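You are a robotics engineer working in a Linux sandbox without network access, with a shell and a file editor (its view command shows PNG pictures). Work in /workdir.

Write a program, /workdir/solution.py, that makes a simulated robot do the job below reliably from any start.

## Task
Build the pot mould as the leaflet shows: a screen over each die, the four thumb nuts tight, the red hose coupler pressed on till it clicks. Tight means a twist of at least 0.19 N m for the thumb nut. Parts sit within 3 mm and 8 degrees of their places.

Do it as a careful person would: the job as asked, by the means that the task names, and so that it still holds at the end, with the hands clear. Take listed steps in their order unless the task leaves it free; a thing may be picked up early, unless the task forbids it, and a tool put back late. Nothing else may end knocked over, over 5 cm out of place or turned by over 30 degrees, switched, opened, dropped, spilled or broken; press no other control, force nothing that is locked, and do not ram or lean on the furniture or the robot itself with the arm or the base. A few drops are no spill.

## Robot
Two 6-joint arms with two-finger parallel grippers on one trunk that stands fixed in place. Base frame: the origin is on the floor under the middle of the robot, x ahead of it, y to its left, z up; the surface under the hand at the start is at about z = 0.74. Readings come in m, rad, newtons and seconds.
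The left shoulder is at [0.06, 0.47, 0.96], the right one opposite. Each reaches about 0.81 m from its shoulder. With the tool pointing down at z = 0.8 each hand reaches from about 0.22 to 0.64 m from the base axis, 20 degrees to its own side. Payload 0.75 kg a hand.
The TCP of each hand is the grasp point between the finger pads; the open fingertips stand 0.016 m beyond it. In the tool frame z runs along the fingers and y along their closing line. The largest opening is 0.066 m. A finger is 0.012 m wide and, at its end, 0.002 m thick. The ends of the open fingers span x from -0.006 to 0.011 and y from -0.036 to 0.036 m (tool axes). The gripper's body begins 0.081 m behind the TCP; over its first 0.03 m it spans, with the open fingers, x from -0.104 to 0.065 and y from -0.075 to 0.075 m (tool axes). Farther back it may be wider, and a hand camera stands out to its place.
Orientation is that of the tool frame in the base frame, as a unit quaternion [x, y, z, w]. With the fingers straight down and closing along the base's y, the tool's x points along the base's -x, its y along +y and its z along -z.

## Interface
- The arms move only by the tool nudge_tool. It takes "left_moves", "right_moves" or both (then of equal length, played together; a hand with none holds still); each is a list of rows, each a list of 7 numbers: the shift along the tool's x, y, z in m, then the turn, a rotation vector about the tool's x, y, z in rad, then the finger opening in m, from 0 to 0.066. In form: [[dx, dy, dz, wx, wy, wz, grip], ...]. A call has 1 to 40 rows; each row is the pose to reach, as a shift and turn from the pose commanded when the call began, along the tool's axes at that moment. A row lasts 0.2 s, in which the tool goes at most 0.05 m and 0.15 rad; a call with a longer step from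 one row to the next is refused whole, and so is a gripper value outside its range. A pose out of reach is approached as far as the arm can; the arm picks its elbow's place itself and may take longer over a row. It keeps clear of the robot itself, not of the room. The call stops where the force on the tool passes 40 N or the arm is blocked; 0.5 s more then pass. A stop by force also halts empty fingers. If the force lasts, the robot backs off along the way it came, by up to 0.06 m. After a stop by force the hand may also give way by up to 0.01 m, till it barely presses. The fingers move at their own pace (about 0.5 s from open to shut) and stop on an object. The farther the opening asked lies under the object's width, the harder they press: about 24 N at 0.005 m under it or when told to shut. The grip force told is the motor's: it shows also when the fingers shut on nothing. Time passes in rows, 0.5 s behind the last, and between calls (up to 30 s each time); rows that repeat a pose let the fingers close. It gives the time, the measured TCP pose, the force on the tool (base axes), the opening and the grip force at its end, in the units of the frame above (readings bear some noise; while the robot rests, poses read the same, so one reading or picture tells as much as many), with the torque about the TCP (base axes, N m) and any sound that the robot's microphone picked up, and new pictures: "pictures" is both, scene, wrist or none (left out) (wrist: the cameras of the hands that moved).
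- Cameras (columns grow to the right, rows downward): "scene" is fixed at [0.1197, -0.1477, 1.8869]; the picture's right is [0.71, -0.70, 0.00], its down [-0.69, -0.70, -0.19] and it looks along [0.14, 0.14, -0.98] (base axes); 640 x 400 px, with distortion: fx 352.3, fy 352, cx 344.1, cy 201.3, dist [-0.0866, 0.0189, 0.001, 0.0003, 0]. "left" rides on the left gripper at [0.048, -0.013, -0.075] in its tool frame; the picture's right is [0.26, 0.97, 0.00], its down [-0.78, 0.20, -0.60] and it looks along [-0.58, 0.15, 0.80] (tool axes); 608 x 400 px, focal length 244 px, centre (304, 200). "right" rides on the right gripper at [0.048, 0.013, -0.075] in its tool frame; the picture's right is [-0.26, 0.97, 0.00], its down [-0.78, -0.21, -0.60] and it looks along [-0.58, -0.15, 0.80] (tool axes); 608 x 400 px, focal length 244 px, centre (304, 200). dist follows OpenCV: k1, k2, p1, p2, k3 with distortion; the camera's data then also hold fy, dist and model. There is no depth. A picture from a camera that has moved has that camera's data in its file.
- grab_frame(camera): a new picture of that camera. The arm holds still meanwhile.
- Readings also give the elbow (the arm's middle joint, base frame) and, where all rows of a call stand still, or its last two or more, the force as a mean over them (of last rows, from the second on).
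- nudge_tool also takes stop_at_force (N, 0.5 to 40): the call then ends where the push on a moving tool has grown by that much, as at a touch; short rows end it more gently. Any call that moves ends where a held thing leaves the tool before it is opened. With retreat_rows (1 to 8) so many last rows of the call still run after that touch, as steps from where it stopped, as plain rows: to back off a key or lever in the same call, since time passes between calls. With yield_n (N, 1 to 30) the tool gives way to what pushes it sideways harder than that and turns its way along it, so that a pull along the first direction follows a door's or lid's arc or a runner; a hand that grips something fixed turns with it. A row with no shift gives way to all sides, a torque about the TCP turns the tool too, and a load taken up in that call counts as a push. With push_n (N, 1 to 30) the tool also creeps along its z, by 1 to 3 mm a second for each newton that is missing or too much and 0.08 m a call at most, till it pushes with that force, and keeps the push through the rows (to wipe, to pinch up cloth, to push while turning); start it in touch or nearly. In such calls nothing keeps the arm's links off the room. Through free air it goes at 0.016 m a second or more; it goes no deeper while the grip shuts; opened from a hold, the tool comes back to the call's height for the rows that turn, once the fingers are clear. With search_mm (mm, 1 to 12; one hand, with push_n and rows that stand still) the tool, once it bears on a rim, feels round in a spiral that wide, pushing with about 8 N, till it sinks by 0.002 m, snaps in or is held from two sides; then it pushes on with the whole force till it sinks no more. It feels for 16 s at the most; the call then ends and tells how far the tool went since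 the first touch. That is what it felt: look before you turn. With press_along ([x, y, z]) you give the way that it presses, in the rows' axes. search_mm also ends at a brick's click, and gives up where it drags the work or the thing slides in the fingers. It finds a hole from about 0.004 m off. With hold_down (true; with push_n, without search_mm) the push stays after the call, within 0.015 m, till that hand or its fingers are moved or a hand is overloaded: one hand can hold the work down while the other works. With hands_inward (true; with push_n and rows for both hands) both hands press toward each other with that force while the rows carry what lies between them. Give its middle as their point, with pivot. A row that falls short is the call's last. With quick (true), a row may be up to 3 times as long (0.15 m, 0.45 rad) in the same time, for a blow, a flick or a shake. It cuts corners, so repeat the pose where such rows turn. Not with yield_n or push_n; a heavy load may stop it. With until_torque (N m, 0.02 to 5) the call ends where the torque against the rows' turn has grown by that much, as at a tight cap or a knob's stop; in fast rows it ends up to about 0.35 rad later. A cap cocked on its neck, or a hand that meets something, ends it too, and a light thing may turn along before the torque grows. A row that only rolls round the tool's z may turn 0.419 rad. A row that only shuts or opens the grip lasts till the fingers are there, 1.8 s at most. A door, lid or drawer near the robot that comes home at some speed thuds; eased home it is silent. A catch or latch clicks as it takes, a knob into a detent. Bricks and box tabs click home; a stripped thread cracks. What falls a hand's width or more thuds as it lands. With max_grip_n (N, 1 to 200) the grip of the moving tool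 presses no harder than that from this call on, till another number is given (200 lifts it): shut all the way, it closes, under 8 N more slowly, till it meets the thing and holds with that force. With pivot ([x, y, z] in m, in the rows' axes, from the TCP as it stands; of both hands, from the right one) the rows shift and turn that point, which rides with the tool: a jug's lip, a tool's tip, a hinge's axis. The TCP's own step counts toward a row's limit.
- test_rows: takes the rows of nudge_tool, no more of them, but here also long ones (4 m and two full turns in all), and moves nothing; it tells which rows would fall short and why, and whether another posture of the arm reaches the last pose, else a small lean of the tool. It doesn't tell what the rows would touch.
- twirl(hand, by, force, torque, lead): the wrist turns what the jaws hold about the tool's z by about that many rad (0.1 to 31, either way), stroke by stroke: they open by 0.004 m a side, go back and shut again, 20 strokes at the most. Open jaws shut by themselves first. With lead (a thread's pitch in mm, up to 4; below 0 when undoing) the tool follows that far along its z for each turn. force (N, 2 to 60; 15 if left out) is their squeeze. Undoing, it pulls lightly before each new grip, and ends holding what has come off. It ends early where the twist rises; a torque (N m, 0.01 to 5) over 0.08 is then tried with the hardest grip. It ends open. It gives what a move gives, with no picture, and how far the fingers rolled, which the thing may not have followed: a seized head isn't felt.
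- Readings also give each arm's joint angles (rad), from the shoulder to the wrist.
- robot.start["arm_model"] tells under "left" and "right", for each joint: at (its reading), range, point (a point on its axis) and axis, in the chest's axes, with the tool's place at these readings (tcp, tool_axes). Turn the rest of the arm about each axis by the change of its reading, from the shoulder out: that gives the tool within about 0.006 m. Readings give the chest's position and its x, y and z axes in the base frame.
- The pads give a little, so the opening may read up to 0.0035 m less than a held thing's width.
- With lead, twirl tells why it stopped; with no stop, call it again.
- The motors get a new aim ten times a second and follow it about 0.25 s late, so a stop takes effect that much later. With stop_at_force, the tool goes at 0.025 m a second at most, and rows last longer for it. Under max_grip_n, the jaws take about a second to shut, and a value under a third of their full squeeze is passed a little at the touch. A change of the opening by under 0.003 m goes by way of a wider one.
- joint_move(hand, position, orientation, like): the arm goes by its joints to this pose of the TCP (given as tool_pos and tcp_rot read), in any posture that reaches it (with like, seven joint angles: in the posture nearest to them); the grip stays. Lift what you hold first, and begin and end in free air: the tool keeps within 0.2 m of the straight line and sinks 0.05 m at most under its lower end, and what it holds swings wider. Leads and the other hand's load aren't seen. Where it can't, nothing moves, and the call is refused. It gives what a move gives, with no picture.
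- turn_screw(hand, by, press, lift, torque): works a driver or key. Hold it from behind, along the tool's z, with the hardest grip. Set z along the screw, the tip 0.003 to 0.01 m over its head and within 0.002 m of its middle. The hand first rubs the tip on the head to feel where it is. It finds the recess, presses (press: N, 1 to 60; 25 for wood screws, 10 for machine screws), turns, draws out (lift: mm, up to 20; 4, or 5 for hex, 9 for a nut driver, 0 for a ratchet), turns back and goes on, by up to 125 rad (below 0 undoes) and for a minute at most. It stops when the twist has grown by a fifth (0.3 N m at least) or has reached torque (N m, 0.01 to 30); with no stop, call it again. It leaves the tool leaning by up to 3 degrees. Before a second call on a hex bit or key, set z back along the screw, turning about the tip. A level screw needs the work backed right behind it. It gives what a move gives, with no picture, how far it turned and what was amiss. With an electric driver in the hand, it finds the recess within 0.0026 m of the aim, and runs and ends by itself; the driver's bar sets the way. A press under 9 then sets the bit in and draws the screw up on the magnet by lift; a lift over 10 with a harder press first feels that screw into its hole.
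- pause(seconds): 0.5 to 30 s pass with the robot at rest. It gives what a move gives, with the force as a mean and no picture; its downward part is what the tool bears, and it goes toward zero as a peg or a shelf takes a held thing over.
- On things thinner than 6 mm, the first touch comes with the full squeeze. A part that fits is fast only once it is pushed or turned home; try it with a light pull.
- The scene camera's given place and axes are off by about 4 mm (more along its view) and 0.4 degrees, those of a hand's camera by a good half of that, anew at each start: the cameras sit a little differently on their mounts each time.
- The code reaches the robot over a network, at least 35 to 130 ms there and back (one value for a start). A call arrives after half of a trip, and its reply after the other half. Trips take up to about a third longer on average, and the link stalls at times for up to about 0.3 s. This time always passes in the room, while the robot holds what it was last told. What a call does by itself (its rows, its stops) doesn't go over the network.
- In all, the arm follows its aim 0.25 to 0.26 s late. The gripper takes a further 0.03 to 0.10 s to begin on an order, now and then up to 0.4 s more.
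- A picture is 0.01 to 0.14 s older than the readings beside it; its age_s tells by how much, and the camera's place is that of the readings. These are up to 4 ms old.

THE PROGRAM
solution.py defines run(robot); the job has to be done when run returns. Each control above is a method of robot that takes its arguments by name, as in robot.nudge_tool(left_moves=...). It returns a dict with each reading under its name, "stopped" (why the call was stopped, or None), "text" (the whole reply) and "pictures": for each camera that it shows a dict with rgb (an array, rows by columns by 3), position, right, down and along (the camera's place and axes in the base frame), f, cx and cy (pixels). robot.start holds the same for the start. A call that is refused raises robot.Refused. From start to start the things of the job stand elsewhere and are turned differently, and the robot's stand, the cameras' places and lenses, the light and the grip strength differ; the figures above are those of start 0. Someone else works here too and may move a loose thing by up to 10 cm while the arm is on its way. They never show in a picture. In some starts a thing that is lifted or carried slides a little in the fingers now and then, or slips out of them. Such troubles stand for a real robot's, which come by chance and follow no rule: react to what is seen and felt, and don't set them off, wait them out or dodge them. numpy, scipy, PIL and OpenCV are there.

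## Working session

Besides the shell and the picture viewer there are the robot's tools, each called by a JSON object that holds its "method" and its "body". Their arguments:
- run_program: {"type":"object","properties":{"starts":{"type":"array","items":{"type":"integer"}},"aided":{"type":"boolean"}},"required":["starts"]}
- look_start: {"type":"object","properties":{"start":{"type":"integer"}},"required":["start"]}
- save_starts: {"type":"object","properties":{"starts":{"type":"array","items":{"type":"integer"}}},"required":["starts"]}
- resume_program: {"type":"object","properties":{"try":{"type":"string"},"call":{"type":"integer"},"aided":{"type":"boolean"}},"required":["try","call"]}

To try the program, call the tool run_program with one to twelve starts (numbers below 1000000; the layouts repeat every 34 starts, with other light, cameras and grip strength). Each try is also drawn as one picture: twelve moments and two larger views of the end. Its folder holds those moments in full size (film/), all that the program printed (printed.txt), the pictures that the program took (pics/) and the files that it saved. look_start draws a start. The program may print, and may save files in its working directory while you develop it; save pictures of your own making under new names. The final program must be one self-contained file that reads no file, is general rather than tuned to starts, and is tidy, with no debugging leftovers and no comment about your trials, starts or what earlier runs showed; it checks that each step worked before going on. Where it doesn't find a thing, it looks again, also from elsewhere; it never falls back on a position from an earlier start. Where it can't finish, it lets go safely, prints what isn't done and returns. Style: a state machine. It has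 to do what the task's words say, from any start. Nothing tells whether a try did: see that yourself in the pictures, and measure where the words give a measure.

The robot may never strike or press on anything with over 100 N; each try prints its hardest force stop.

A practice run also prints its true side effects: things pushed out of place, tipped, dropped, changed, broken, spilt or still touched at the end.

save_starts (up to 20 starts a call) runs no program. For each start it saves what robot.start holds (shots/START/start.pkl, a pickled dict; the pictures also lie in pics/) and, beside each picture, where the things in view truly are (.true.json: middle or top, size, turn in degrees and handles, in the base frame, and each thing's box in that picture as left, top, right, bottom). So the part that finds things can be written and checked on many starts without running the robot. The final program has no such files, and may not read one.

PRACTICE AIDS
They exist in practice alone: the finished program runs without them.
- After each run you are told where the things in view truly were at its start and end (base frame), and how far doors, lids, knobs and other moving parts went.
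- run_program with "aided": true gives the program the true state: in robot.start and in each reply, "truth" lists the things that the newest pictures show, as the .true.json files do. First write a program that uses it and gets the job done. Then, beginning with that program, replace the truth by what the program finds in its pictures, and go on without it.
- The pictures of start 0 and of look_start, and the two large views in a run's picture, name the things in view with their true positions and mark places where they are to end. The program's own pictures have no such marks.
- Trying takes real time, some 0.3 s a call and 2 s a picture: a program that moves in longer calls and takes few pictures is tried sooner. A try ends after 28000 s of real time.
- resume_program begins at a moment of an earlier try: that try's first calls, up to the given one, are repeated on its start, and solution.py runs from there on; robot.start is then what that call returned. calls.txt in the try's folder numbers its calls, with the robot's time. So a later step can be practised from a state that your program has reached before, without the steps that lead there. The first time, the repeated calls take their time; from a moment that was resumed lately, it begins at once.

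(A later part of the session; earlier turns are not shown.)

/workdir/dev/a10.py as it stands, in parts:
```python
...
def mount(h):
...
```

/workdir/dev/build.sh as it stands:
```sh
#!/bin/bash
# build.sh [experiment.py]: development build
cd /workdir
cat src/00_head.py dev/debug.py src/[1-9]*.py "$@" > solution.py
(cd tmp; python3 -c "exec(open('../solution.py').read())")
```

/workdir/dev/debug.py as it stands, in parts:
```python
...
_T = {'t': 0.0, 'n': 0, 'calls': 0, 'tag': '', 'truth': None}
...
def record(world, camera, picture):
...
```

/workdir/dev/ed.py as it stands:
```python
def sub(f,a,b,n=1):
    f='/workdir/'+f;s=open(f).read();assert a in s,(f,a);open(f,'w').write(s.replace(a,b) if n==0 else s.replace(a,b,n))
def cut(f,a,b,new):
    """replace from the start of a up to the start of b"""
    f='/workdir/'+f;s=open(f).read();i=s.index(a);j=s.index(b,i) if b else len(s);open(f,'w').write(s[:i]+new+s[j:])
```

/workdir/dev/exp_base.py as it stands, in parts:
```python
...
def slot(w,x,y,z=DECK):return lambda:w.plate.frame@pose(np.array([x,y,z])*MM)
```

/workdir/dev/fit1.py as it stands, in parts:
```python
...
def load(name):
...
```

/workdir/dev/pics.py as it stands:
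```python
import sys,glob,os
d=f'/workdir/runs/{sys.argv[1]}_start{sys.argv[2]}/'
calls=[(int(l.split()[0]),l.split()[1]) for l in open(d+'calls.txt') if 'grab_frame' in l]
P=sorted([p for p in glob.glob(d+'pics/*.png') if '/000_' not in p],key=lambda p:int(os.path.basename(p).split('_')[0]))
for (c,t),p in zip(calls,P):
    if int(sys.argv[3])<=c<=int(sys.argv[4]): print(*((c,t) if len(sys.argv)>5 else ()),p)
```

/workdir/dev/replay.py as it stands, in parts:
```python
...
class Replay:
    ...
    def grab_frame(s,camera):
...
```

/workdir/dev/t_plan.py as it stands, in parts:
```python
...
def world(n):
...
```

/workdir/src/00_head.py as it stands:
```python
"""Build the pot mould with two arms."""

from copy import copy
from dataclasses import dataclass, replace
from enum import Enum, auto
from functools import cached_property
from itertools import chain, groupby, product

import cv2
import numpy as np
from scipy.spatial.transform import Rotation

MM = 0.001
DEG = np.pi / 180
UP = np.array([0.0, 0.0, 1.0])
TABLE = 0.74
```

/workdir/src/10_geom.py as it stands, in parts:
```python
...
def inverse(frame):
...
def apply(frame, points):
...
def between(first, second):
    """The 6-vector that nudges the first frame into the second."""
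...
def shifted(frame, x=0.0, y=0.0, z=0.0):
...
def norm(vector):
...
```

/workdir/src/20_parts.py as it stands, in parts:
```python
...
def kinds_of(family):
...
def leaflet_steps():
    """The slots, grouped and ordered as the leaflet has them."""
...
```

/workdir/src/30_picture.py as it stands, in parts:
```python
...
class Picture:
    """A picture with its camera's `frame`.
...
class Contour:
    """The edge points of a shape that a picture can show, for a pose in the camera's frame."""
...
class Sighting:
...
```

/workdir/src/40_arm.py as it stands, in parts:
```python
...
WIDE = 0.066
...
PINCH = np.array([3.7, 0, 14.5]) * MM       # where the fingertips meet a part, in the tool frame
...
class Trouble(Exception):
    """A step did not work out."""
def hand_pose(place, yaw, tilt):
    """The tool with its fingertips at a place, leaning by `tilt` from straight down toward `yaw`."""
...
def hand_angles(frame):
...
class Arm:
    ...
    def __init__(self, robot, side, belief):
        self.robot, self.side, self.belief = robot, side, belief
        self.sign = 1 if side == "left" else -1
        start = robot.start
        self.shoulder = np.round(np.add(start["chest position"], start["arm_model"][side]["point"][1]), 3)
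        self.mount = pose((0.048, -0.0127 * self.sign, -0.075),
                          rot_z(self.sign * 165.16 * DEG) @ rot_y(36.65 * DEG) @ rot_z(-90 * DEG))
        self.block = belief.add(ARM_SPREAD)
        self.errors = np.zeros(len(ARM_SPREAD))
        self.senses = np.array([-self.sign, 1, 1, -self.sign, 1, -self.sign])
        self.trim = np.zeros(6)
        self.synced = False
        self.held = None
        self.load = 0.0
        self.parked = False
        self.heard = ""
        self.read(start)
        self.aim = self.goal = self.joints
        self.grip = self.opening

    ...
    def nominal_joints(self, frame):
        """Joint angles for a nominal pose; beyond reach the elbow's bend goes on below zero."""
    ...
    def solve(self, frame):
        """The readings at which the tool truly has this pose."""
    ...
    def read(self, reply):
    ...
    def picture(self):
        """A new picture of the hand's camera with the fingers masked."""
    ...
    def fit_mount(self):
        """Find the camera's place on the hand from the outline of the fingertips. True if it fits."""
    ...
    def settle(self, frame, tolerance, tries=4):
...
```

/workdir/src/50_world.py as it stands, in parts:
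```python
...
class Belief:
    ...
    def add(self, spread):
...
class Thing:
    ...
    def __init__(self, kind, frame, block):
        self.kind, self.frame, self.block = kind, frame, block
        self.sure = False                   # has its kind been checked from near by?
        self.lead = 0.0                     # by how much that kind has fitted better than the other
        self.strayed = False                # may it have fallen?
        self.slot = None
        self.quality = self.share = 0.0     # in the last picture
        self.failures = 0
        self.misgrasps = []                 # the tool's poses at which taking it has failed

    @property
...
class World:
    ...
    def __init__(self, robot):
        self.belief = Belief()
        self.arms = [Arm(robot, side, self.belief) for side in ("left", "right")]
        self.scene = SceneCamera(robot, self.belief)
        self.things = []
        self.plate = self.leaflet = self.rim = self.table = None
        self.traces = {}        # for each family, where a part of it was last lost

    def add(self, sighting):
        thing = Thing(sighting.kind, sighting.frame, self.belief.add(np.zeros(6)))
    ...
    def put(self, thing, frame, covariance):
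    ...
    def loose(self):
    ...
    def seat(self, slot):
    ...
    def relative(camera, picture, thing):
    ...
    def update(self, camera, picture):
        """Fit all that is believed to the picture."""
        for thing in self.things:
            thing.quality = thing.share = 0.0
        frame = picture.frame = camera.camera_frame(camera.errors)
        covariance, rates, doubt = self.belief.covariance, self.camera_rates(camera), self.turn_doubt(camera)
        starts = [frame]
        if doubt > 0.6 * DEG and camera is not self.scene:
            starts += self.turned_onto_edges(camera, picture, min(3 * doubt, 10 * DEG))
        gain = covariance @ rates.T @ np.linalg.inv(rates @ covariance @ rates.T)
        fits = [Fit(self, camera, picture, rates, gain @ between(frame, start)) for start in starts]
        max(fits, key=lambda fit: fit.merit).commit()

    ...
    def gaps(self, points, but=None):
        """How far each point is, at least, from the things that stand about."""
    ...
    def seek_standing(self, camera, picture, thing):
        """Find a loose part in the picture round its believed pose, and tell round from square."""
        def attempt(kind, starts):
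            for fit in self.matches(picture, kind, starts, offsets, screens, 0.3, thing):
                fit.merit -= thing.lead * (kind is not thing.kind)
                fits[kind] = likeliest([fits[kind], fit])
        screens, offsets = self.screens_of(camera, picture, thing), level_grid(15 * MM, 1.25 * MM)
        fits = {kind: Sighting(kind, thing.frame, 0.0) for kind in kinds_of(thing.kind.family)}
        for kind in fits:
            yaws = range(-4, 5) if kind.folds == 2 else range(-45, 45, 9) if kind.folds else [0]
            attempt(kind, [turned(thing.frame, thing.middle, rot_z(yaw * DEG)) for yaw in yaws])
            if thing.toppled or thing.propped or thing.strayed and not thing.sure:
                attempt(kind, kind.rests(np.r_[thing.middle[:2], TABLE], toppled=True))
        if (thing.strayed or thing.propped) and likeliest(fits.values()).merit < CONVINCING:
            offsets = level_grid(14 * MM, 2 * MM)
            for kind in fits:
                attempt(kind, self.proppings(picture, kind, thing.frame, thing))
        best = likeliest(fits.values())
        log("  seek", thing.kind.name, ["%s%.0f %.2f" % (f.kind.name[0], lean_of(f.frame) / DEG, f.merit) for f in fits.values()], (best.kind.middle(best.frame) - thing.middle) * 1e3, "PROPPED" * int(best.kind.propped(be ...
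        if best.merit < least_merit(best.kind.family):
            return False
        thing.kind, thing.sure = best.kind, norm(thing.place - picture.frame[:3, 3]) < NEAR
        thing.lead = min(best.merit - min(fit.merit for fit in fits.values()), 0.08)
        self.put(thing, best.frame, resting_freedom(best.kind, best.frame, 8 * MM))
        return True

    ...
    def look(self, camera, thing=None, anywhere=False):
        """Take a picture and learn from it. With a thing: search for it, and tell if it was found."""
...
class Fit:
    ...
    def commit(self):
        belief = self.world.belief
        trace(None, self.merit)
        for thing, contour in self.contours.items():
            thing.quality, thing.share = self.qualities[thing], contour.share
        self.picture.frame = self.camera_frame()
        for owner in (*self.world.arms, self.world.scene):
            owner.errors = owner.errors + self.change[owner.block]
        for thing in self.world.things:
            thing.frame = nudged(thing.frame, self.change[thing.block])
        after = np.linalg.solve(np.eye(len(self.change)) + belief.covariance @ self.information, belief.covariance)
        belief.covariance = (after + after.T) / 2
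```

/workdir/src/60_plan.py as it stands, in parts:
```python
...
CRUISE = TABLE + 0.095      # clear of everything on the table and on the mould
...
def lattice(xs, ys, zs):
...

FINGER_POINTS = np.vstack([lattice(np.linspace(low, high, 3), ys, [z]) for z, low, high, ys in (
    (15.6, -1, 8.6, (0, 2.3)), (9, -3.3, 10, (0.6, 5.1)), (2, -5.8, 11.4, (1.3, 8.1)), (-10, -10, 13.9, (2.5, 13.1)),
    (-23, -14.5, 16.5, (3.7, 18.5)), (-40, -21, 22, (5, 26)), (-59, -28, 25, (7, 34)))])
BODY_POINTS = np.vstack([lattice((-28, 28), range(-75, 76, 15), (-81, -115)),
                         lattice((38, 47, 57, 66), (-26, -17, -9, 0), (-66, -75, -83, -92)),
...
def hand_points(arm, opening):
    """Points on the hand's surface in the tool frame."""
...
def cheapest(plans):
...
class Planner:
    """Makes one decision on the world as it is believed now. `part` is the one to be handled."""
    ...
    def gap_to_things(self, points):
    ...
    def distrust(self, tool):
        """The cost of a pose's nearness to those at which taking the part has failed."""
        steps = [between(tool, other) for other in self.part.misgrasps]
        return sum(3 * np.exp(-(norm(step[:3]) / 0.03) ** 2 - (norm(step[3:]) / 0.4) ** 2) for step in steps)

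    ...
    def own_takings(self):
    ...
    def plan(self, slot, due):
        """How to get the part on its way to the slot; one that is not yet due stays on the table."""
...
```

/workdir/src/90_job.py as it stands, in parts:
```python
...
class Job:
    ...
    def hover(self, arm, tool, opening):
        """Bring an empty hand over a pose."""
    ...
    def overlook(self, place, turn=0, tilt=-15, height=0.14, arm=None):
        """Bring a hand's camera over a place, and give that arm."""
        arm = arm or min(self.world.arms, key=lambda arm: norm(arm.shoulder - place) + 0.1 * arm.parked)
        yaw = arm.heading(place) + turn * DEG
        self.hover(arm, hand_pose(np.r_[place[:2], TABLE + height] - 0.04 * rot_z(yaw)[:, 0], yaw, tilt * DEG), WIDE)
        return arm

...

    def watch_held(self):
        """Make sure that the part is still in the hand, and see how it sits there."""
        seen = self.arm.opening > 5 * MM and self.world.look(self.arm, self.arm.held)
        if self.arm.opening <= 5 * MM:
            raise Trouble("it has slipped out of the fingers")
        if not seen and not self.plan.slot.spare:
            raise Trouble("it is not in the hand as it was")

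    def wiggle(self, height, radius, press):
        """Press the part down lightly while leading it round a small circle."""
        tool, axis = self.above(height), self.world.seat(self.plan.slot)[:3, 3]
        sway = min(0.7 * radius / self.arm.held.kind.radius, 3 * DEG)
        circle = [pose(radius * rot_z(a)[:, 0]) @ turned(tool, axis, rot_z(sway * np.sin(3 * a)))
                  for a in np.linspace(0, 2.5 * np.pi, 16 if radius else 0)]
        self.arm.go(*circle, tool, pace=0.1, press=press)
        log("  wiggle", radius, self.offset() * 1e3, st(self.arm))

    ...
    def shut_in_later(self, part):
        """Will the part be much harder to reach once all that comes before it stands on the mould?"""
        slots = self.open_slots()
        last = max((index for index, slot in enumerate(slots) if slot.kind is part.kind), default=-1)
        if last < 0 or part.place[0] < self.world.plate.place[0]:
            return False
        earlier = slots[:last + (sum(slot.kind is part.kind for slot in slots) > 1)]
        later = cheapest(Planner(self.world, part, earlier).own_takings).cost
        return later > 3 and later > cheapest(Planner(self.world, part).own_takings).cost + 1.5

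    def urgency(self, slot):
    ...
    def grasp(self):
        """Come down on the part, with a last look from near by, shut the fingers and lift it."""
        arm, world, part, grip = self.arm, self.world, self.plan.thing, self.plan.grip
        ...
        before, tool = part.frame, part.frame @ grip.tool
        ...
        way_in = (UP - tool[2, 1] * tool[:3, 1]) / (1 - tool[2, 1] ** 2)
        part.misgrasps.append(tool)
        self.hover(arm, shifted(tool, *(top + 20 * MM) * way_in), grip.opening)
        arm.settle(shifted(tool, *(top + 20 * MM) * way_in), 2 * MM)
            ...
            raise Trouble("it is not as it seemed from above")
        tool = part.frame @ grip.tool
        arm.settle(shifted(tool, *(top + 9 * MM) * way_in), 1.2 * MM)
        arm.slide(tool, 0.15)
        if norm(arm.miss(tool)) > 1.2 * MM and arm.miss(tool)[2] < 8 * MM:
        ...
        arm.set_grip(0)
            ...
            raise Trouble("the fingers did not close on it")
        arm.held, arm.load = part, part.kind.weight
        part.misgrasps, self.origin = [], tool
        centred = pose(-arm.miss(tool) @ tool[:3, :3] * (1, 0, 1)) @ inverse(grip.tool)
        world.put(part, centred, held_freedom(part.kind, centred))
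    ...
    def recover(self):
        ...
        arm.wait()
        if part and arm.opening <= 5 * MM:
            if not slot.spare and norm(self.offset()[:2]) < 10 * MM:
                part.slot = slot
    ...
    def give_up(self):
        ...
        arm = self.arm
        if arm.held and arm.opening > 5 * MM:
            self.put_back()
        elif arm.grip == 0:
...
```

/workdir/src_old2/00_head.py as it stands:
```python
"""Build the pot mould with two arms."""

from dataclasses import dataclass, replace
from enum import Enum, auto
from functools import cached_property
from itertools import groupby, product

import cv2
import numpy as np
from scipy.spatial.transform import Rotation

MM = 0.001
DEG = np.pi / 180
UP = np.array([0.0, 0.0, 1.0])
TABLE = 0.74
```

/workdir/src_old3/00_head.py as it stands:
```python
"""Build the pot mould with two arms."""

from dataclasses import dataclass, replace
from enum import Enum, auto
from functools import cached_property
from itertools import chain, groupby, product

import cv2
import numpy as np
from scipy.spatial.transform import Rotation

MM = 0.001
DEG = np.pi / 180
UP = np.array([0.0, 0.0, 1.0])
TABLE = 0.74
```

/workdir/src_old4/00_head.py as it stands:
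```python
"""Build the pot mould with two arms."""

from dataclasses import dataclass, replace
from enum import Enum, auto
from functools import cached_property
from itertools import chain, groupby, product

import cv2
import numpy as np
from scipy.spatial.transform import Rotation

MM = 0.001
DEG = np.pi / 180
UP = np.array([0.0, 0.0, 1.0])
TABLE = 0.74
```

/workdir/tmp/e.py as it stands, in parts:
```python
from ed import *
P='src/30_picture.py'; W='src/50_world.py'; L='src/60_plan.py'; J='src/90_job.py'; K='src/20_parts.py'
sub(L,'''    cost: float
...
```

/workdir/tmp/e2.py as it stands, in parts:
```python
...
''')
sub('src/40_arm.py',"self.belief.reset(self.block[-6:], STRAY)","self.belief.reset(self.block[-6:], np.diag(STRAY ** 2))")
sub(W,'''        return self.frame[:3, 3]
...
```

View /workdir/tmp/a.png

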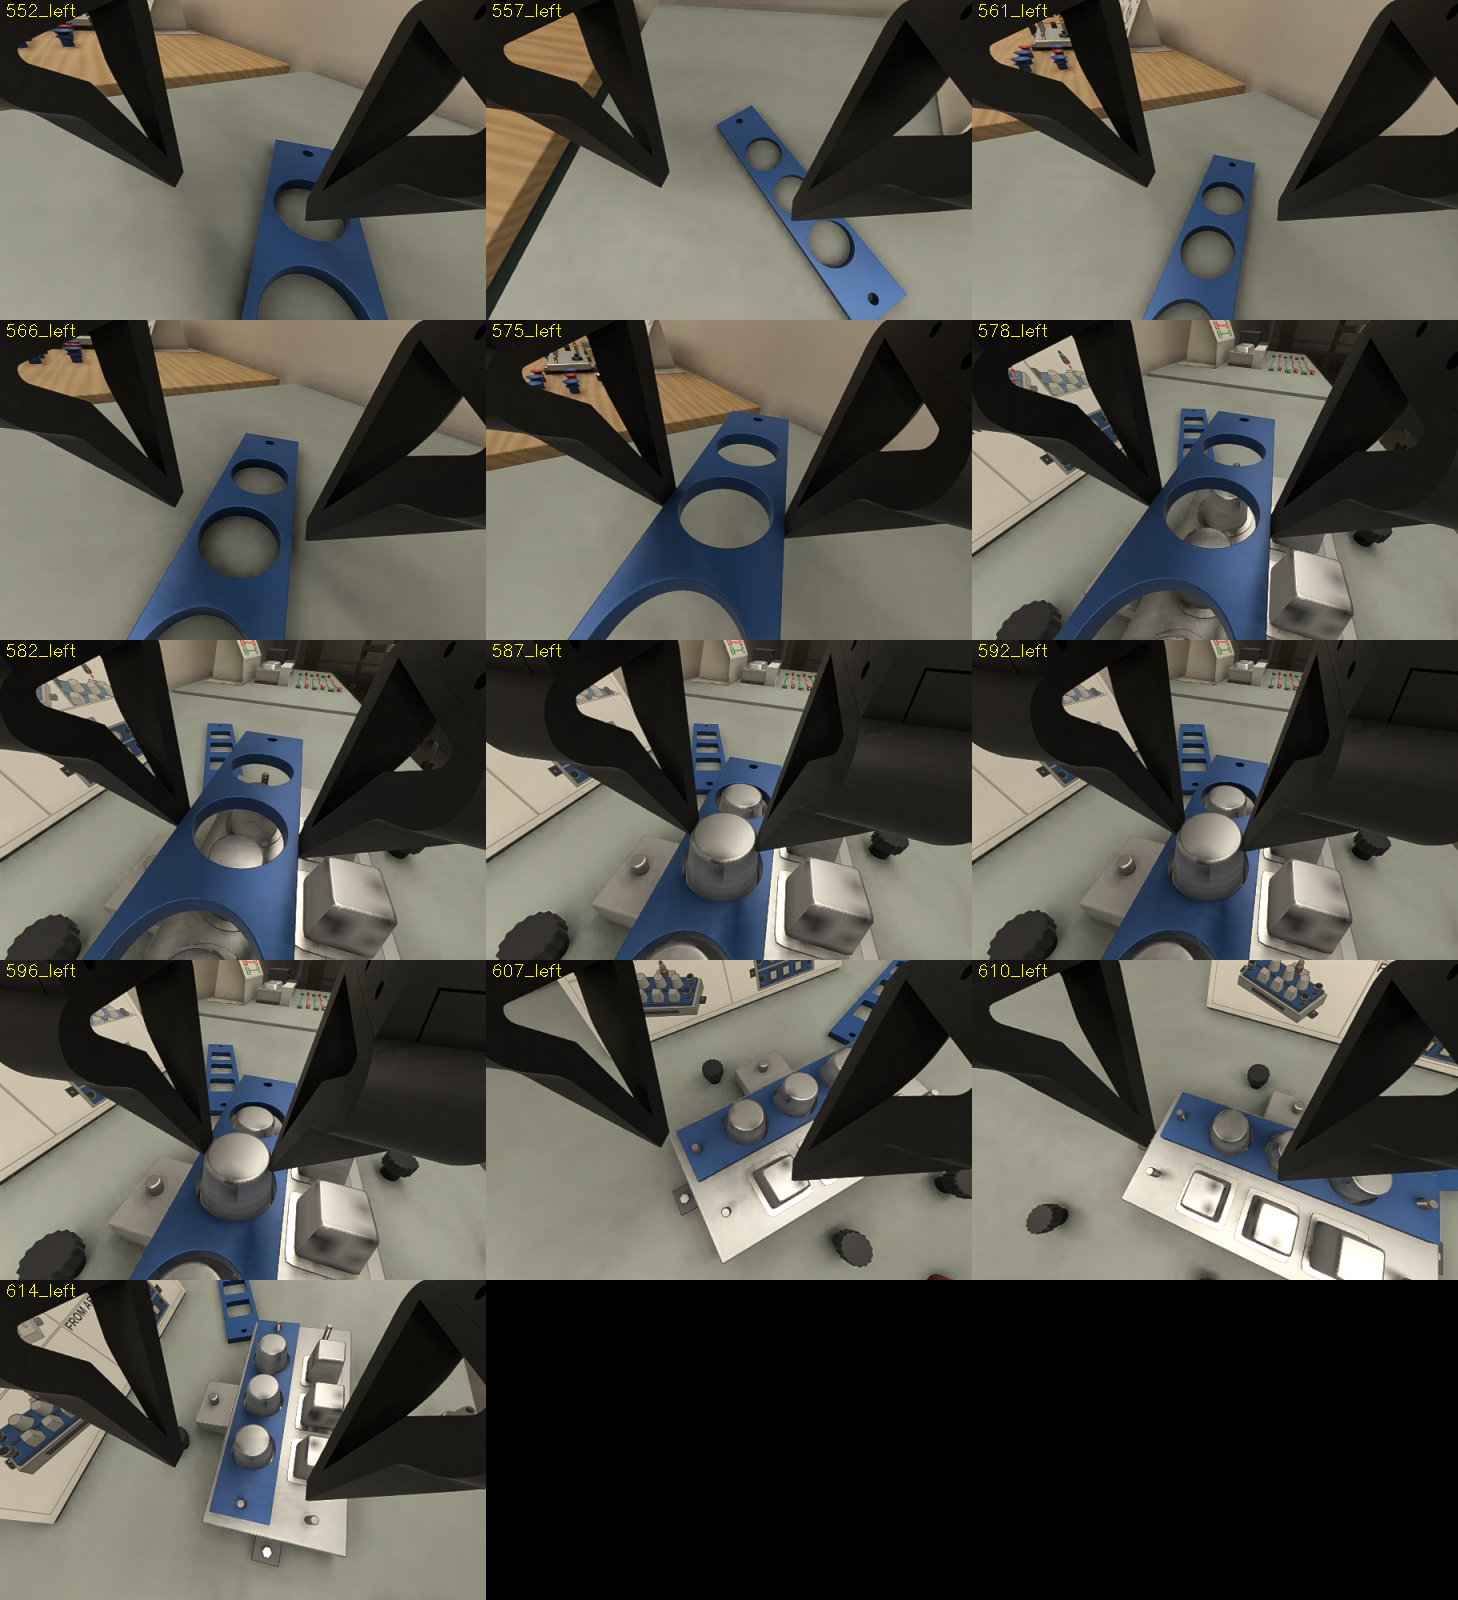

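```bash
cd /workdir && for d in runs/02[0-5]_start*; do grep -n "left the tool" $d/log.txt 2>/dev/null | grep NOTE | while read l; do c=$(echo $l | sed 's/.*\[\([0-9]*\) .*/\1/'); echo $d $c $(awk -v c=$c '$1=="R" && $NF==c {print $(NF-2)}' $d/trace.txt); done; done | awk '{print $3}' | sort -n | uniq -c | tr '\n' ';'
cat > dev/t_33.py <<'E'
import sys; sys.argv=sys.argv[:1]
exec(open('/workdir/dev/t_plan.py').read())
w=world(33)
print(w.plate.place)
nut=min(w.loose(),key=lambda t:norm(t.place-(0.58,-0.087,0.74)))
print(nut.kind.name,nut.place)
slots=[s for st_ in leaflet_steps() for s in st_]
for filled in ([],slots[:14],slots[:17]):
    P=Planner(w,nut,filled)
    for p in P.own_takings[:4]:
        tool=nut.frame@p.grip.tool
        loc=hand_points(p.arm,p.grip.opening);pts=apply(tool,loc)
        g=np.array([P.gap_to_things(x[None]) for x in pts])
        print(len(filled),p.arm.side,'%.2f'%p.cost,np.array(hand_angles(tool))/DEG,[(tuple((loc[i]*1e3).round()),round(g[i]*1e3,1)) for i in g.argsort()[:4]],p.arm.solve(tool))
E
OMP_NUM_THREADS=1 python3 dev/t_33.py 2>&1 | sed 's/np.float64//g' | head -30
```

```text
     12 0.0;      4 0.0001;      3 0.0002;      2 0.0003;[ 0.49 -0.02  0.74]
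thumb nut [ 0.58 -0.09  0.74]
0 right 0.30 [10. 22.] [(((14.0), (35.0), (-10.0)), (7.3)), (((14.0), (24.0), (-10.0)), (7.3)), (((3.0), (30.0), (2.0)), (8.5)), (((11.0), (30.0), (2.0)), (9.3))] [ 0.69  1.07  0.8  -0.23  0.94  0.63]
0 right 0.93 [10. 30.] [(((14.0), (35.0), (-10.0)), (4.5)), (((14.0), (24.0), (-10.0)), (4.5)), (((11.0), (30.0), (2.0)), (8.2)), (((3.0), (30.0), (2.0)), (8.8))] [ 0.72  0.99  1.02 -0.41  0.71  0.8 ]
0 right 2.55 [-5. 38.] [(((14.0), (-24.0), (-10.0)), (1.4)), (((14.0), (-35.0), (-10.0)), (1.4)), (((14.0), (24.0), (-10.0)), (5.2)), (((22.0), (-48.0), (-40.0)), (6.0))] [ 0.79  1.02  1.01 -0.73  0.79  1.32]
0 right 2.78 [-5. 43.] [(((14.0), (-24.0), (-10.0)), (2.4)), (((14.0), (-35.0), (-10.0)), (2.4)), (((22.0), (-48.0), (-40.0)), (3.8)), (((14.0), (24.0), (-10.0)), (4.1))] [ 0.81  1.01  1.08 -0.9   0.75  1.48]
14 right 0.52 [10. 22.] [(((22.0), (27.0), (-40.0)), (5.9)), (((16.0), (40.0), (-23.0)), (5.9)), (((16.0), (25.0), (-23.0)), (5.9)), (((57.0), (17.0), (-66.0)), (5.9))] [ 0.69  1.07  0.8  -0.23  0.94  0.63]
14 right 2.96 [-5. 30.] [(((47.0), (-0.0), (-66.0)), (0.4)), (((47.0), (9.0), (-66.0)), (1.1)), (((16.0), (-25.0), (-23.0)), (2.0)), (((16.0), (-40.0), (-23.0)), (2.0))] [ 0.76  1.07  0.87 -0.49  0.91  1.09]
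17 right 0.52 [10. 22.] [(((22.0), (27.0), (-40.0)), (5.9)), (((16.0), (40.0), (-23.0)), (5.9)), (((16.0), (25.0), (-23.0)), (5.9)), (((57.0), (17.0), (-66.0)), (5.9))] [ 0.69  1.07  0.8  -0.23  0.94  0.63]
17 right 2.96 [-5. 30.] [(((47.0), (-0.0), (-66.0)), (0.4)), (((47.0), (9.0), (-66.0)), (1.1)), (((25.0), (-56.0), (-59.0)), (1.4)), (((22.0), (-48.0), (-40.0)), (1.5))] [ 0.76  1.07  0.87 -0.49  0.91  1.09]
```

```bash
cd /workdir && cat > dev/exp13.py <<'E'


def run(robot):
    print({k: v for k, v in robot.start.items() if k not in ('pictures', 'text', 'arm_model', 'truth')})
    r = robot.pause(seconds=0.5)
    print({k: v for k, v in r.items() if k.startswith('right')})
    robot.grab_frame(camera='right')
    robot.grab_frame(camera='scene')
    for place, yaw, tilt in (((0.45, 0.25, 0.95), -60, 20), ((0.49, 0.08, 0.87), -90, 45), ((0.50, 0.05, 0.845), -90, 50)):
        f = hand_pose(np.array(place), yaw * DEG, tilt * DEG)
        try:
            robot.joint_move(hand='left', position=f[:3, 3].tolist(), orientation=Rotation.from_matrix(f[:3, :3]).as_quat().tolist())
        except robot.Refused as e:
            print(e)
        robot.grab_frame(camera='left')
E
dev/build.sh dev/exp13.py
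```

```text
(no output)
```

{"method": "resume_program", "body": {"try": "026_start203", "call": 1163, "aided": true}}

```text
start 203: the program ran to its end; ended at 1698 s after 9 calls; force stops 0; side effects: pm nut3 is still touched; picture: runs/027_start203/film.png
truly, at the start (base frame, m): round die middle [0.366, 0.231, 0.757], turned 106.0 degrees; round screen middle [0.597, -0.192, 0.758], turned -101.0 degrees; round die middle [0.373, 0.458, 0.757], turned 175.0 degrees; round screen middle [0.355, -0.189, 0.758], turned -80.0 degrees; round die middle [0.621, 0.228, 0.757], turned 165.0 degrees; round screen middle [0.33, -0.4, 0.758], turned -62.0 degrees; round-hole clamp bar middle [0.537, 0.31, 0.745], turned -94.0 degrees; square die middle [0.374, 0.312, 0.757], turned 177.0 degrees; square screen middle [0.467, -0.226, 0.758], turned -120.0 degrees; square die middle [0.422, 0.39, 0.757], turned -116.0 degrees; square screen middle [0.42, -0.559, 0.758], turned -75.0 degrees; square die middle [0.316, -0.096, 0.757], turned -35.0 degrees; square screen middle [0.424, -0.313, 0.758], turned 79.0 degrees; square-hole clamp bar middle [0.58, -0.37, 0.745], turned -100.0 degrees; thumb nut middle [0.58, -0.087, 0.754], turned -80.0 degrees; thumb nut middle [0.312, -0.033, 0.754], turned -160.0 degrees
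truly, at the end (base frame, m): round screen middle [0.528, -0.02, 0.79], turned -56.0 degrees; round screen middle [0.527, 0.04, 0.79], turned -125.0 degrees; round screen middle [0.527, -0.081, 0.79], turned -121.0 degrees; round-hole clamp bar middle [0.527, -0.02, 0.779], turned -90.0 degrees; square screen middle [0.464, -0.02, 0.79], turned 0.0 degrees; square screen middle [0.463, 0.04, 0.79], turned 90.0 degrees; square screen middle [0.463, -0.08, 0.79], turned -90.0 degrees; square-hole clamp bar middle [0.463, -0.02, 0.779], turned -90.0 degrees; thumb nut middle [0.58, -0.087, 0.754], turned -80.0 degrees; thumb nut middle [0.527, 0.096, 0.798], turned -88.0 degrees; thumb nut middle [0.463, 0.096, 0.798], turned 84.0 degrees; thumb nut middle [0.527, -0.136, 0.799], turned -83.0 degrees; hose coupler middle [0.35, -0.272, 0.762], turned -152.0 degrees; leaflet middle [0.769, -0.099, 0.873], turned -87.0 degrees
{'stopped': None, 'time_s': 1691.3, 'left_tool_pos': [0.1878, 0.6799, 1.0919], 'left_tcp_rot': [-0.48, 0.875, 0.038, 0.056], 'left_force': [0.3, 0.1, -0.4], 'left_moment': [0.0, 0.03, -0.02], 'left_width': 0.0406, 'left_finger_force': 0.0, 'left_joint angles': [-1.016, -0.457, 0.0, 1.913, -0.01, 1.552, -0.012], 'left_elbow': [0.0172, 0.4003, 1.2565], 'right_tool_pos': [0.5814, -0.0856, 0.7816], 'right_tcp_rot': [0.047, 0.98, 0.032, 0.193], 'right_force': [5.2, 2.4, 8.2], 'right_moment': [-0.54, 0.53, 0.17], 'right_width': 0.0427, 'right_finger_force': 0.1, 'right_joint angles': [0.7, 1.089, 0.0, 0.754, -0.257, 0.983, 0.904], 'right_elbow': [0.2811, -0.2805, 1.0457], "right joints allow a turn about the tool's z of": [2.094, -3.84], 'chest position': [0.0, 0.0001, 0.9599], 'chest axes': [[1.0, 0.0, 0.0], [0.0, 1.0, -0.0001], [0.0, 0.0001, 1.0]]}
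{'right_tool_pos': [0.5814, -0.0856, 0.7816], 'right_tcp_rot': [0.047, 0.98, 0.032, 0.193], 'right_force': [5.1, 2.4, 8.3], 'right_mean force': [5.19, 2.39, 7.81], 'right_moment': [-0.51, 0.49, 0.13], 'right_width': 0.0427, 'right_finger_force': 0.1, 'right_joint angles': [0.7, 1.089, 0.0, 0.752, -0.257, 0.983, 0.904], 'right_elbow': [0.2811, -0.2805, 1.0457]}
```

```bash
cd /workdir; ls runs/027_start203/pics; python3 dev/show.py tmp/a.png 2 1.3 1 $(ls runs/027_start203/pics/*right.png | tail -1) $(ls runs/027_start203/pics/*left.png | tail -3)
```

```text
1229_right.json
1229_right.png
1230_scene.json
1230_scene.png
1232_left.json
1232_left.png
1234_left.json
1234_left.png
1236_left.json
1236_left.png
```

View /workdir/tmp/a.png

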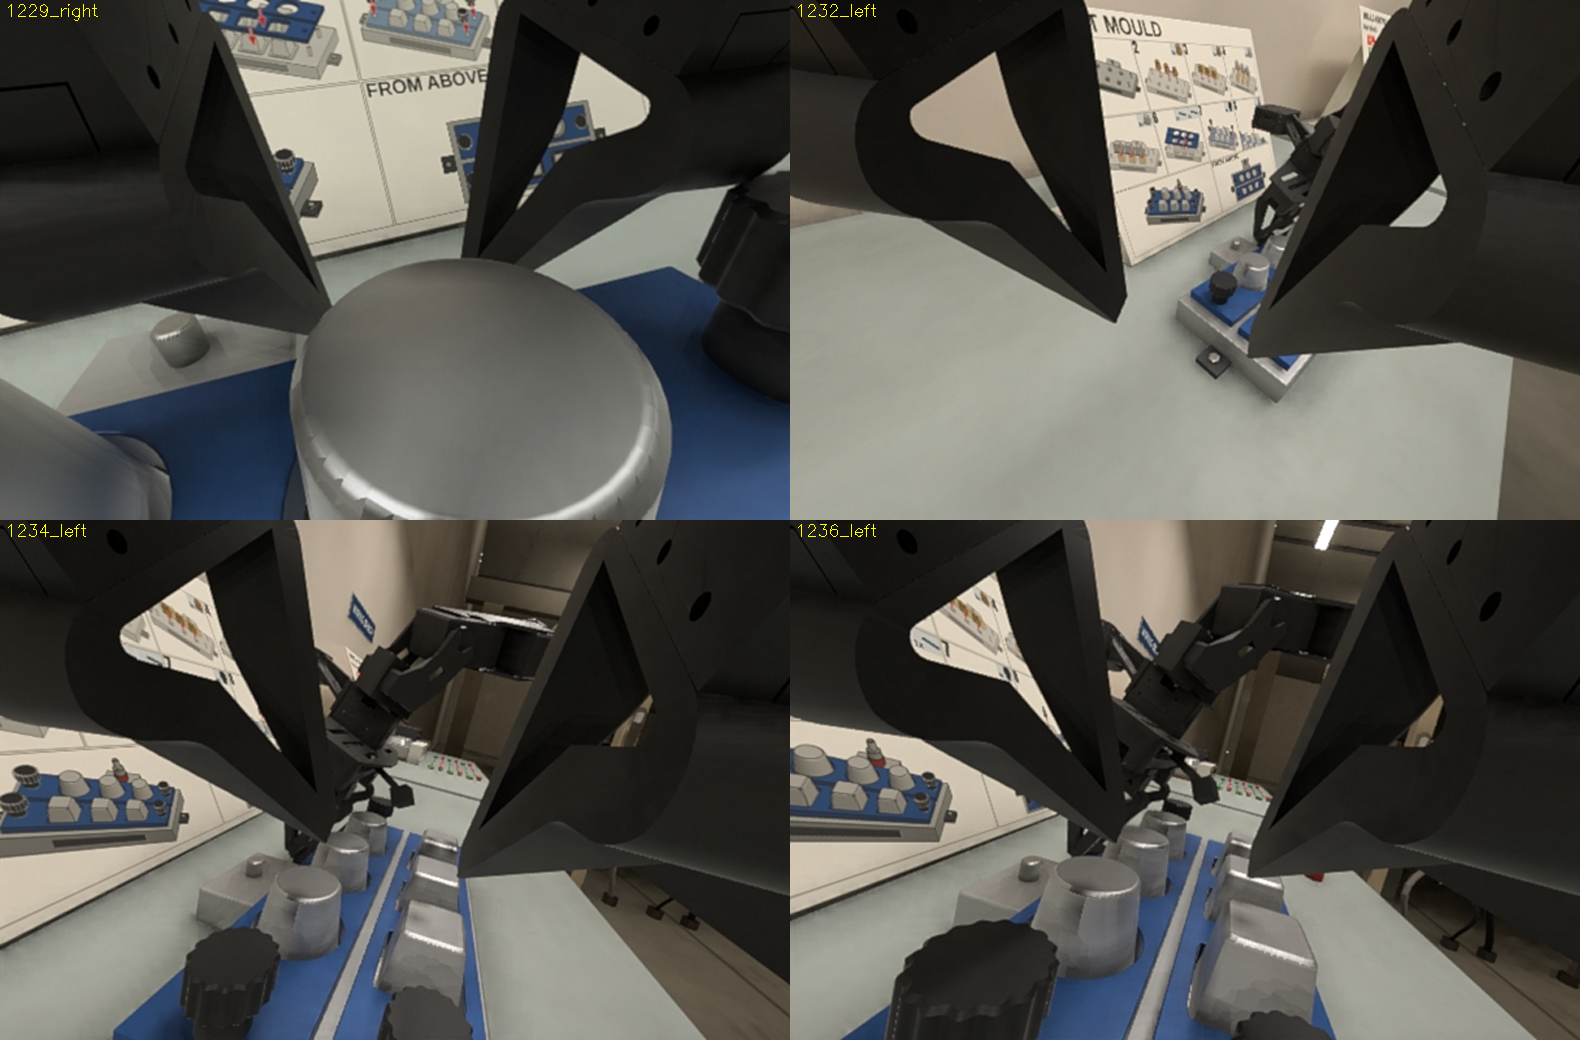

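```bash
cd /workdir && cat > dev/t_33.py <<'E'
import sys,json; sys.argv=sys.argv[:1]
from PIL import Image
exec(open('/workdir/dev/t_plan.py').read())
w=world(33)
_LOG=sys.stdout
nut=min(w.loose(),key=lambda t:norm(t.place-(0.58,-0.087,0.74)))
w.things=[w.plate,nut]
slots=[s for st_ in leaflet_steps() for s in st_]
for s in slots[:17]:
    t=w.add(Sighting(s.kind,w.seat(s),1));t.slot=s;w.put(t,w.seat(s),np.eye(6)*1e-8)
w.put(w.plate,w.plate.frame,np.eye(6)*1e-10)
a=w.arms[1];a.wait=lambda:None
class Rb:
    def grab_frame(s,camera):
        D=json.load(open(s.p[:-3]+'json'));D['rgb']=np.array(Image.open(s.p).convert('RGB'));return {'pictures':{camera:D}}
a.robot=rb=Rb();m0=a.mount.copy()
P='../runs/026_start203/pics/'
rb.p=P+'1216_right.png';a.opening=WIDE;a.fit_mount()
for p,o in [(P+'1196_right.png',WIDE),(P+'1199_right.png',WIDE),(P+'1216_right.png',WIDE),(P+'1222_right.png',.0427),('../runs/027_start203/pics/1229_right.png',.0427)]:
    rb.p=p;a.opening=o;a.joints=a.nominal_joints(Picture(rb.grab_frame('x')['pictures']['x']).frame@inverse(m0))
    pic=a.picture();w.update(a,pic);_T['calls']+=1;record(w,a,pic)
print(apply(a.tool,PINCH)*1e3,np.array(hand_angles(a.tool))/DEG)
n=min(w.things,key=lambda t:norm(t.place-(0.527,-0.136,0.78)))
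c=apply(inverse(a.tool),apply(n.frame,n.kind.shape.solids[1].corners[24:]))*1e3
c[:,1]=abs(c[:,1])-42.7/2
print(c[::2].round(1))
loc=hand_points(a,.0427);pts=apply(a.tool,loc);g=n.kind.shape.gaps(apply(inverse(n.frame),pts))
print([(tuple((loc[i]*1e3).round()),round(g[i]*1e3,1)) for i in g.argsort()[:4]])
E
OMP_NUM_THREADS=1 python3 dev/t_33.py 2>&1 | sed 's/np.float64//g' | head -40
```

```text
[0 0s] mount right 0.97 [ 1.07 -1.42 -3.15 -0.77  0.19 -4.1 ]
[1 0s]   look v0001_r merit 0.68 shake 0.0mm 0.03deg nut1:0.16/1.00
[2 0s]   look v0002_r merit 0.55 shake 0.1mm 0.03deg nut1:0.16/0.78
[3 0s]   look v0003_r merit 0.62 shake 0.2mm 0.04deg
[4 0s]   look v0004_r merit 0.61 shake 0.3mm 0.09deg
[5 0s]   look v0005_r merit 0.53 shake 0.2mm 0.12deg
[576.34 -84.36 765.95] [ 0.24 22.66]
[[ 26.7  26.5 -44.4]
 [ 29.2  20.  -45.4]
 [ 34.4  15.7 -47.6]
 [ 40.8  14.8 -50.2]
 [ 46.8  17.5 -52.8]
 [ 50.8  23.1 -54.5]
 [ 51.6  30.  -54.9]
 [ 49.1  36.6 -53.9]
 [ 43.9  40.8 -51.7]
 [ 37.5  41.8 -49.1]
 [ 31.5  39.1 -46.5]
 [ 27.6  33.5 -44.8]]
[(((22.0), (-47.0), (-40.0)), (6.1)), (((25.0), (-55.0), (-59.0)), (14.0)), (((25.0), (-28.0), (-59.0)), (14.2)), (((22.0), (-26.0), (-40.0)), (16.8))]
```

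```bash
cd /workdir && rm -rf src_old1 && cp -r src src_old5 && PYTHONPATH=dev python3 - <<'E'
from ed import *
cut('src/60_plan.py','FINGER_POINTS = ','BODY_POINTS = ','''def finger_section(z):
    """Points round a finger at this place along it, y counted from its pad."""
    sections = np.array([(-59, -28, 25, 7, 34), (-52, -25, 27, 6, 32), (-44, -22, 26.5, 5.5, 29), (-36, -19, 20, 4.5, 24),
                         (-23, -14.5, 16.5, 3.7, 18.5), (15.6, -1, 8.6, 0, 2.3)])
    low, high, inner, outer = (np.interp(z, sections[:, 0], column) for column in sections.T[1:])
    xs, ys = (np.linspace(a, b, int((b - a) / 8) + 2) for a, b in ((low, high), (inner, outer)))
    return np.vstack([lattice(xs[1:-1], (inner, outer), [z]), lattice((low, high), ys, [z])])


FINGER_POINTS = np.vstack([finger_section(z) for z in np.linspace(15.6, -59, 16)])
''')
# misgrasps belong to the world
sub('src/50_world.py','''        self.misgrasps = []                 # the tool's poses at which taking it has failed
''','')
sub('src/50_world.py','''        self.failures = 0
''','''        self.unseen = 0                     # pictures since it last showed well
        self.failures = 0
''')
sub('src/50_world.py','''        self.traces = {}        # for each family, where a part of it was last lost
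''','''        self.traces = {}        # for each family, where a part of it was last lost
        self.misgrasps = []     # the tool's poses at which taking a part has failed
''')
sub('src/60_plan.py','''taking the part has failed."""
        steps = [between(tool, other) for other in self.part.misgrasps]''','''taking a part has failed."""
        steps = [between(tool, other) for other in self.world.misgrasps if norm((tool - other)[:3, 3]) < 0.06]''')
sub('src/90_job.py','''        part.misgrasps.append(tool)
        self.hover(''','''        self.hover(''')
sub('src/90_job.py','''        tool = part.frame @ grip.tool
        arm.settle(shifted(tool, *(top + 9''','''        tool = part.frame @ grip.tool
        world.misgrasps.append(tool)
        arm.settle(shifted(tool, *(top + 9''')
sub('src/90_job.py','''        arm.held, arm.load = part, part.kind.weight
        part.misgrasps, self.origin = [], tool
''','''        arm.held, arm.load, arm.hold = part, part.kind.weight, arm.opening
        self.origin = world.misgrasps.pop()
''')
sub('src/40_arm.py','''        self.load = 0.0
''','''        self.load = self.hold = 0.0     # the held part's weight, and the opening at which it was last seen
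''')
# hidden but seen just now
sub('src/50_world.py','''            thing.quality = thing.share = 0.0
        frame = picture.frame''','''            thing.quality = thing.share = 0.0
            thing.unseen += 1
        frame = picture.frame''')
sub('src/50_world.py','''            thing.quality, thing.share = self.qualities[thing], contour.share
''','''            thing.quality, thing.share = self.qualities[thing], contour.share
            if thing.quality > self.GOOD and thing.share > 0.5:
                thing.unseen = 0
''')
sub('src/50_world.py','''        """Find a loose part in the picture round its believed pose, and tell round from square."""
''','''        """Find a loose part in the picture round its believed pose, and tell round from square.

        One that is hidden from here counts as found if it was seen a moment ago.
        """
''')
sub('src/50_world.py','''        fits = {kind: Sighting(kind, thing.frame, 0.0) for kind in kinds_of(thing.kind.family)}
''','''        if Contour(picture, thing.kind.shape, self.relative(camera, picture, thing), screens).share < 0.3:
            return thing.unseen < 3
        fits = {kind: Sighting(kind, thing.frame, 0.0) for kind in kinds_of(thing.kind.family)}
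''')
# slips
cut('src/90_job.py','    def watch_held(self):','    def wiggle(','''    def sees_held(self):
        """Look how the part sits in the hand. True if it is found there."""
        arm = self.arm
        seen = arm.opening > 5 * MM and self.world.look(arm, arm.held)
        if seen:
            arm.hold = arm.opening
        return seen

    def slipped(self):
        """Have the fingers shut on nothing, or on something else than the part?"""
        return abs(self.arm.opening - self.arm.hold) > 5 * MM and not self.sees_held()

    def watch_held(self):
        if not self.sees_held() and (self.slipped() or not self.plan.slot.spare):
            raise Trouble("it has slipped in the fingers or out of them")

''')
sub('src/90_job.py','''        if part and arm.opening <= 5 * MM:
''','''        if part and self.slipped():
''')
sub('src/90_job.py','''        if arm.held and arm.opening > 5 * MM:
''','''        if arm.held and not self.slipped():
''')
E
cat > dev/t_shut.py <<'E'
import sys; A=sys.argv[1:];sys.argv=sys.argv[:1]
exec(open('/workdir/dev/t_plan.py').read())
slots=[s for st_ in leaflet_steps() for s in st_]
for n in range(34):
    w=world(n);out=[]
    for part in w.loose():
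        if part.place[0]<w.plate.place[0]-.0:continue
        last=max(i for i,s in enumerate(slots) if s.kind is part.kind)
        earlier=slots[:last+(sum(s.kind is part.kind for s in slots)>1)]
        a,b=cheapest(Planner(w,part).own_takings).cost,cheapest(Planner(w,part,earlier).own_takings).cost
        if b>a+.05 or a>5:out.append('%s %s %.1f>%.1f'%(part.kind.name,((part.place-w.plate.place)[:2]*1e3).round(),a,b))
    print(n,len(w.loose()),' | '.join(out),flush=True)
E
OMP_NUM_THREADS=1 timeout 550 python3 dev/t_shut.py 2>&1 | head -50
```

```text
0 19 
1 18 
2 18 
3 18 
4 19 
5 19 thumb nut [117. -93.] 1.1>1.9
6 18 thumb nut [125.  76.] 2.9>5.1 | thumb nut [112. -78.] 0.0>0.3
7 19 
8 18 thumb nut [103. -44.] 2.0>2.4
9 18 thumb nut [134.  92.] 0.7>1.0
10 19 
11 19 thumb nut [ 100. -134.] 0.1>1.3
12 18 
13 18 thumb nut [134.   8.] 2.1>inf | thumb nut [130.  78.] 0.0>0.2
14 19 
15 18 
16 19 
17 19 
18 18 thumb nut [138.  92.] 3.0>4.9
19 19 thumb nut [ 106. -122.] 1.2>3.3
20 18 square die [148.  69.] 17.6>17.6
21 17 
22 18 
23 19 thumb nut [115. -85.] 0.4>3.9
24 19 thumb nut [117. -75.] 0.0>0.1
25 19 
26 19 
27 19 square screen [ 118. -124.] 0.4>0.4
28 18 thumb nut [121.  94.] 0.0>0.2
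29 18 
30 18 
31 18 
32 18 
33 18 thumb nut [ 93. -68.] 0.6>2.3
```

```bash
cd /workdir && PYTHONPATH=dev python3 - <<'E'
from ed import *
cut('src/90_job.py','    def slipped(self):','    def watch_held(','''    def slipped(self):
        """Have the fingers shut on nothing or, down among the things, on something else than the part?"""
        arm = self.arm
        low = apply(arm.tool, PINCH)[2] < CRUISE - 15 * MM
        return arm.opening < 5 * MM or low and abs(arm.opening - arm.hold) > 5 * MM and not self.sees_held()

''')
sub('src/90_job.py','''        later = cheapest(Planner(self.world, part, earlier).own_takings).cost
        return later > 3 and later > cheapest(Planner(self.world, part).own_takings).cost + 1.5
''','''        now, later = (cheapest(Planner(self.world, part, filled).own_takings).cost for filled in ([], earlier))
        return later > now + 0.6
''')
sub('src/90_job.py','Will the part be much harder','Will the part be harder')
E
cat dev/t_any.py; cat dev/exp12.py; grep -n "DROP" runs/025_start{122,108,110}/log.txt | tail -20; python3 dev/show.py tmp/a.png 3 0.8 1 $(python3 dev/pics.py 025 122 843 856) $(python3 dev/pics.py 025 108 1008 1021); python3 dev/pics.py 025 122 843 856 v;python3 dev/pics.py 025 108 1008 1021 v
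```

```text
exec(open('/workdir/dev/replay.py').read())
record0=record
for spec in sys.argv[1:]:
    run,start,a,b=spec.split(':');a=int(a);b=int(b)
    R=Replay(run,start,a);w=R.w
    print('==',spec,w.lacking())
    base=list(w.things)
    for c in R.looks(a,b):
        t=time.time();cam=R.at(c);w.look(cam,anywhere=True)
        for p in [p for p in w.things if p not in base]:
            print('   FOUND',p.kind.name,p.middle*1e3,'lean %.0f'%(lean_of(p.frame)/DEG),'q %.2f'%p.quality,truth(p.middle))
            if os.environ.get('KEEP') is None:w.things.remove(p)
        print('   %.0f s'%(time.time()-t),flush=True)



class Exp(Job):
    def carry(s):
        arm, part = s.arm, s.arm.held
        if not s.plan.slot.spare and s.slot not in s.dropped:
            s.dropped.append(s.slot)
            if s.rng.random() < {'nut': .4, 'coupler': .7, 'bar': .5, 'die': .15}.get(part.kind.family, .3):
                mode = s.rng.random()
                if mode < .7:
                    p = Planner(s.world, part); c, tool = p.setting(arm, inverse(part.frame), arm.opening, s.slot)
                    R = p.route(arm, p.aloft(arm, s.world.seat(s.slot) @ tool))
                    Q = arm.divided(arm.joints, [arm.solve(f) for f in R], .01, .1)
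                    arm.follow(Q[:1 + int(len(Q) * s.rng.uniform(.3, 1))][::-3][::-1], .7)
                arm.set_grip(arm.opening + .006); arm.set_grip(0)
                log('DROP', part.kind.name, apply(inverse(s.world.plate.frame) @ arm.tool, PINCH))
                s.slot.tries -= 1
                return State.RECOVER
        return super().carry()
    def screw(s):
        s.slot.fastenings = 0
        return State.RELEASE
    def nut_height(s): return 0.0
def run(robot):
    robot=_Counted(robot);j=Exp(robot);j.dropped=[];_T['limit']=2700
    j.rng=np.random.default_rng(int(robot.start['left_tool_pos'][0]*1e4))
    j.run()
runs/025_start122/log.txt:452:[432 544s] DROP round screen [-0.05 -0.02  0.12]
runs/025_start122/log.txt:649:[649 1014s] DROP square screen [-0.03 -0.15  0.12]
runs/025_start122/log.txt:856:[843 1278s] DROP round-hole bar [0.03 0.05 0.09]
runs/025_start108/log.txt:98:[93 147s] DROP round die [0.01 0.05 0.11]
runs/025_start108/log.txt:192:[185 280s] DROP round die [0.   0.   0.11]
runs/025_start108/log.txt:416:[391 563s] DROP square die [-0.    0.14  0.11]
runs/025_start108/log.txt:781:[736 977s] DROP square screen [ 0.14 -0.2   0.12]
runs/025_start108/log.txt:909:[852 1119s] DROP square screen [ 0.   -0.17  0.12]
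runs/025_start108/log.txt:1077:[1015 1342s] DROP square-hole bar [-0.   -0.06  0.1 ]
runs/025_start110/log.txt:451:[423 557s] DROP round screen [-0.09 -0.34  0.12]
runs/025_start110/log.txt:694:[649 848s] DROP round-hole bar [0.03 0.   0.1 ]
runs/025_start110/log.txt:713:[668 874s] DROP square-hole bar [-0.03  0.    0.1 ]
runs/025_start110/log.txt:794:[742 980s] DROP thumb nut [-0.02  0.13  0.11]
849 1286.7 /workdir/runs/025_start122/pics/908_left.png
852 1301.0 /workdir/runs/025_start122/pics/911_left.png
855 1311.0 /workdir/runs/025_start122/pics/914_left.png
1020 1347.8 /workdir/runs/025_start108/pics/1077_right.png
```

```bash
cd /workdir && python3 dev/show.py tmp/a.png 4 0.65 1 $(python3 dev/pics.py 025 122 843 858) $(python3 dev/pics.py 025 108 1016 1029) $(python3 dev/pics.py 025 110 650 656) $(python3 dev/pics.py 025 110 669 680); python3 dev/pics.py 025 122 843 870 v;python3 dev/pics.py 025 108 1016 1040 v;python3 dev/pics.py 025 110 650 690 v
```

```text
849 1286.7 /workdir/runs/025_start122/pics/908_left.png
852 1301.0 /workdir/runs/025_start122/pics/911_left.png
855 1311.0 /workdir/runs/025_start122/pics/914_left.png
857 1332.0 /workdir/runs/025_start122/pics/916_scene.png
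860 1348.1 /workdir/runs/025_start122/pics/919_left.png
863 1360.4 /workdir/runs/025_start122/pics/922_left.png
866 1373.4 /workdir/runs/025_start122/pics/925_left.png
869 1386.3 /workdir/runs/025_start122/pics/928_left.png
1020 1347.8 /workdir/runs/025_start108/pics/1077_right.png
1023 1356.8 /workdir/runs/025_start108/pics/1080_right.png
1026 1367.3 /workdir/runs/025_start108/pics/1084_right.png
1028 1384.0 /workdir/runs/025_start108/pics/1086_scene.png
1031 1395.5 /workdir/runs/025_start108/pics/1089_right.png
1034 1404.8 /workdir/runs/025_start108/pics/1092_right.png
1038 1419.4 /workdir/runs/025_start108/pics/1096_left.png
654 853.6 /workdir/runs/025_start110/pics/707_right.png
657 858.3 /workdir/runs/025_start110/pics/710_right.png
661 863.1 /workdir/runs/025_start110/pics/714_right.png
673 879.9 /workdir/runs/025_start110/pics/726_right.png
676 883.4 /workdir/runs/025_start110/pics/730_right.png
679 888.6 /workdir/runs/025_start110/pics/733_right.png
683 894.6 /workdir/runs/025_start110/pics/737_right.png
687 898.5 /workdir/runs/025_start110/pics/741_right.png
```

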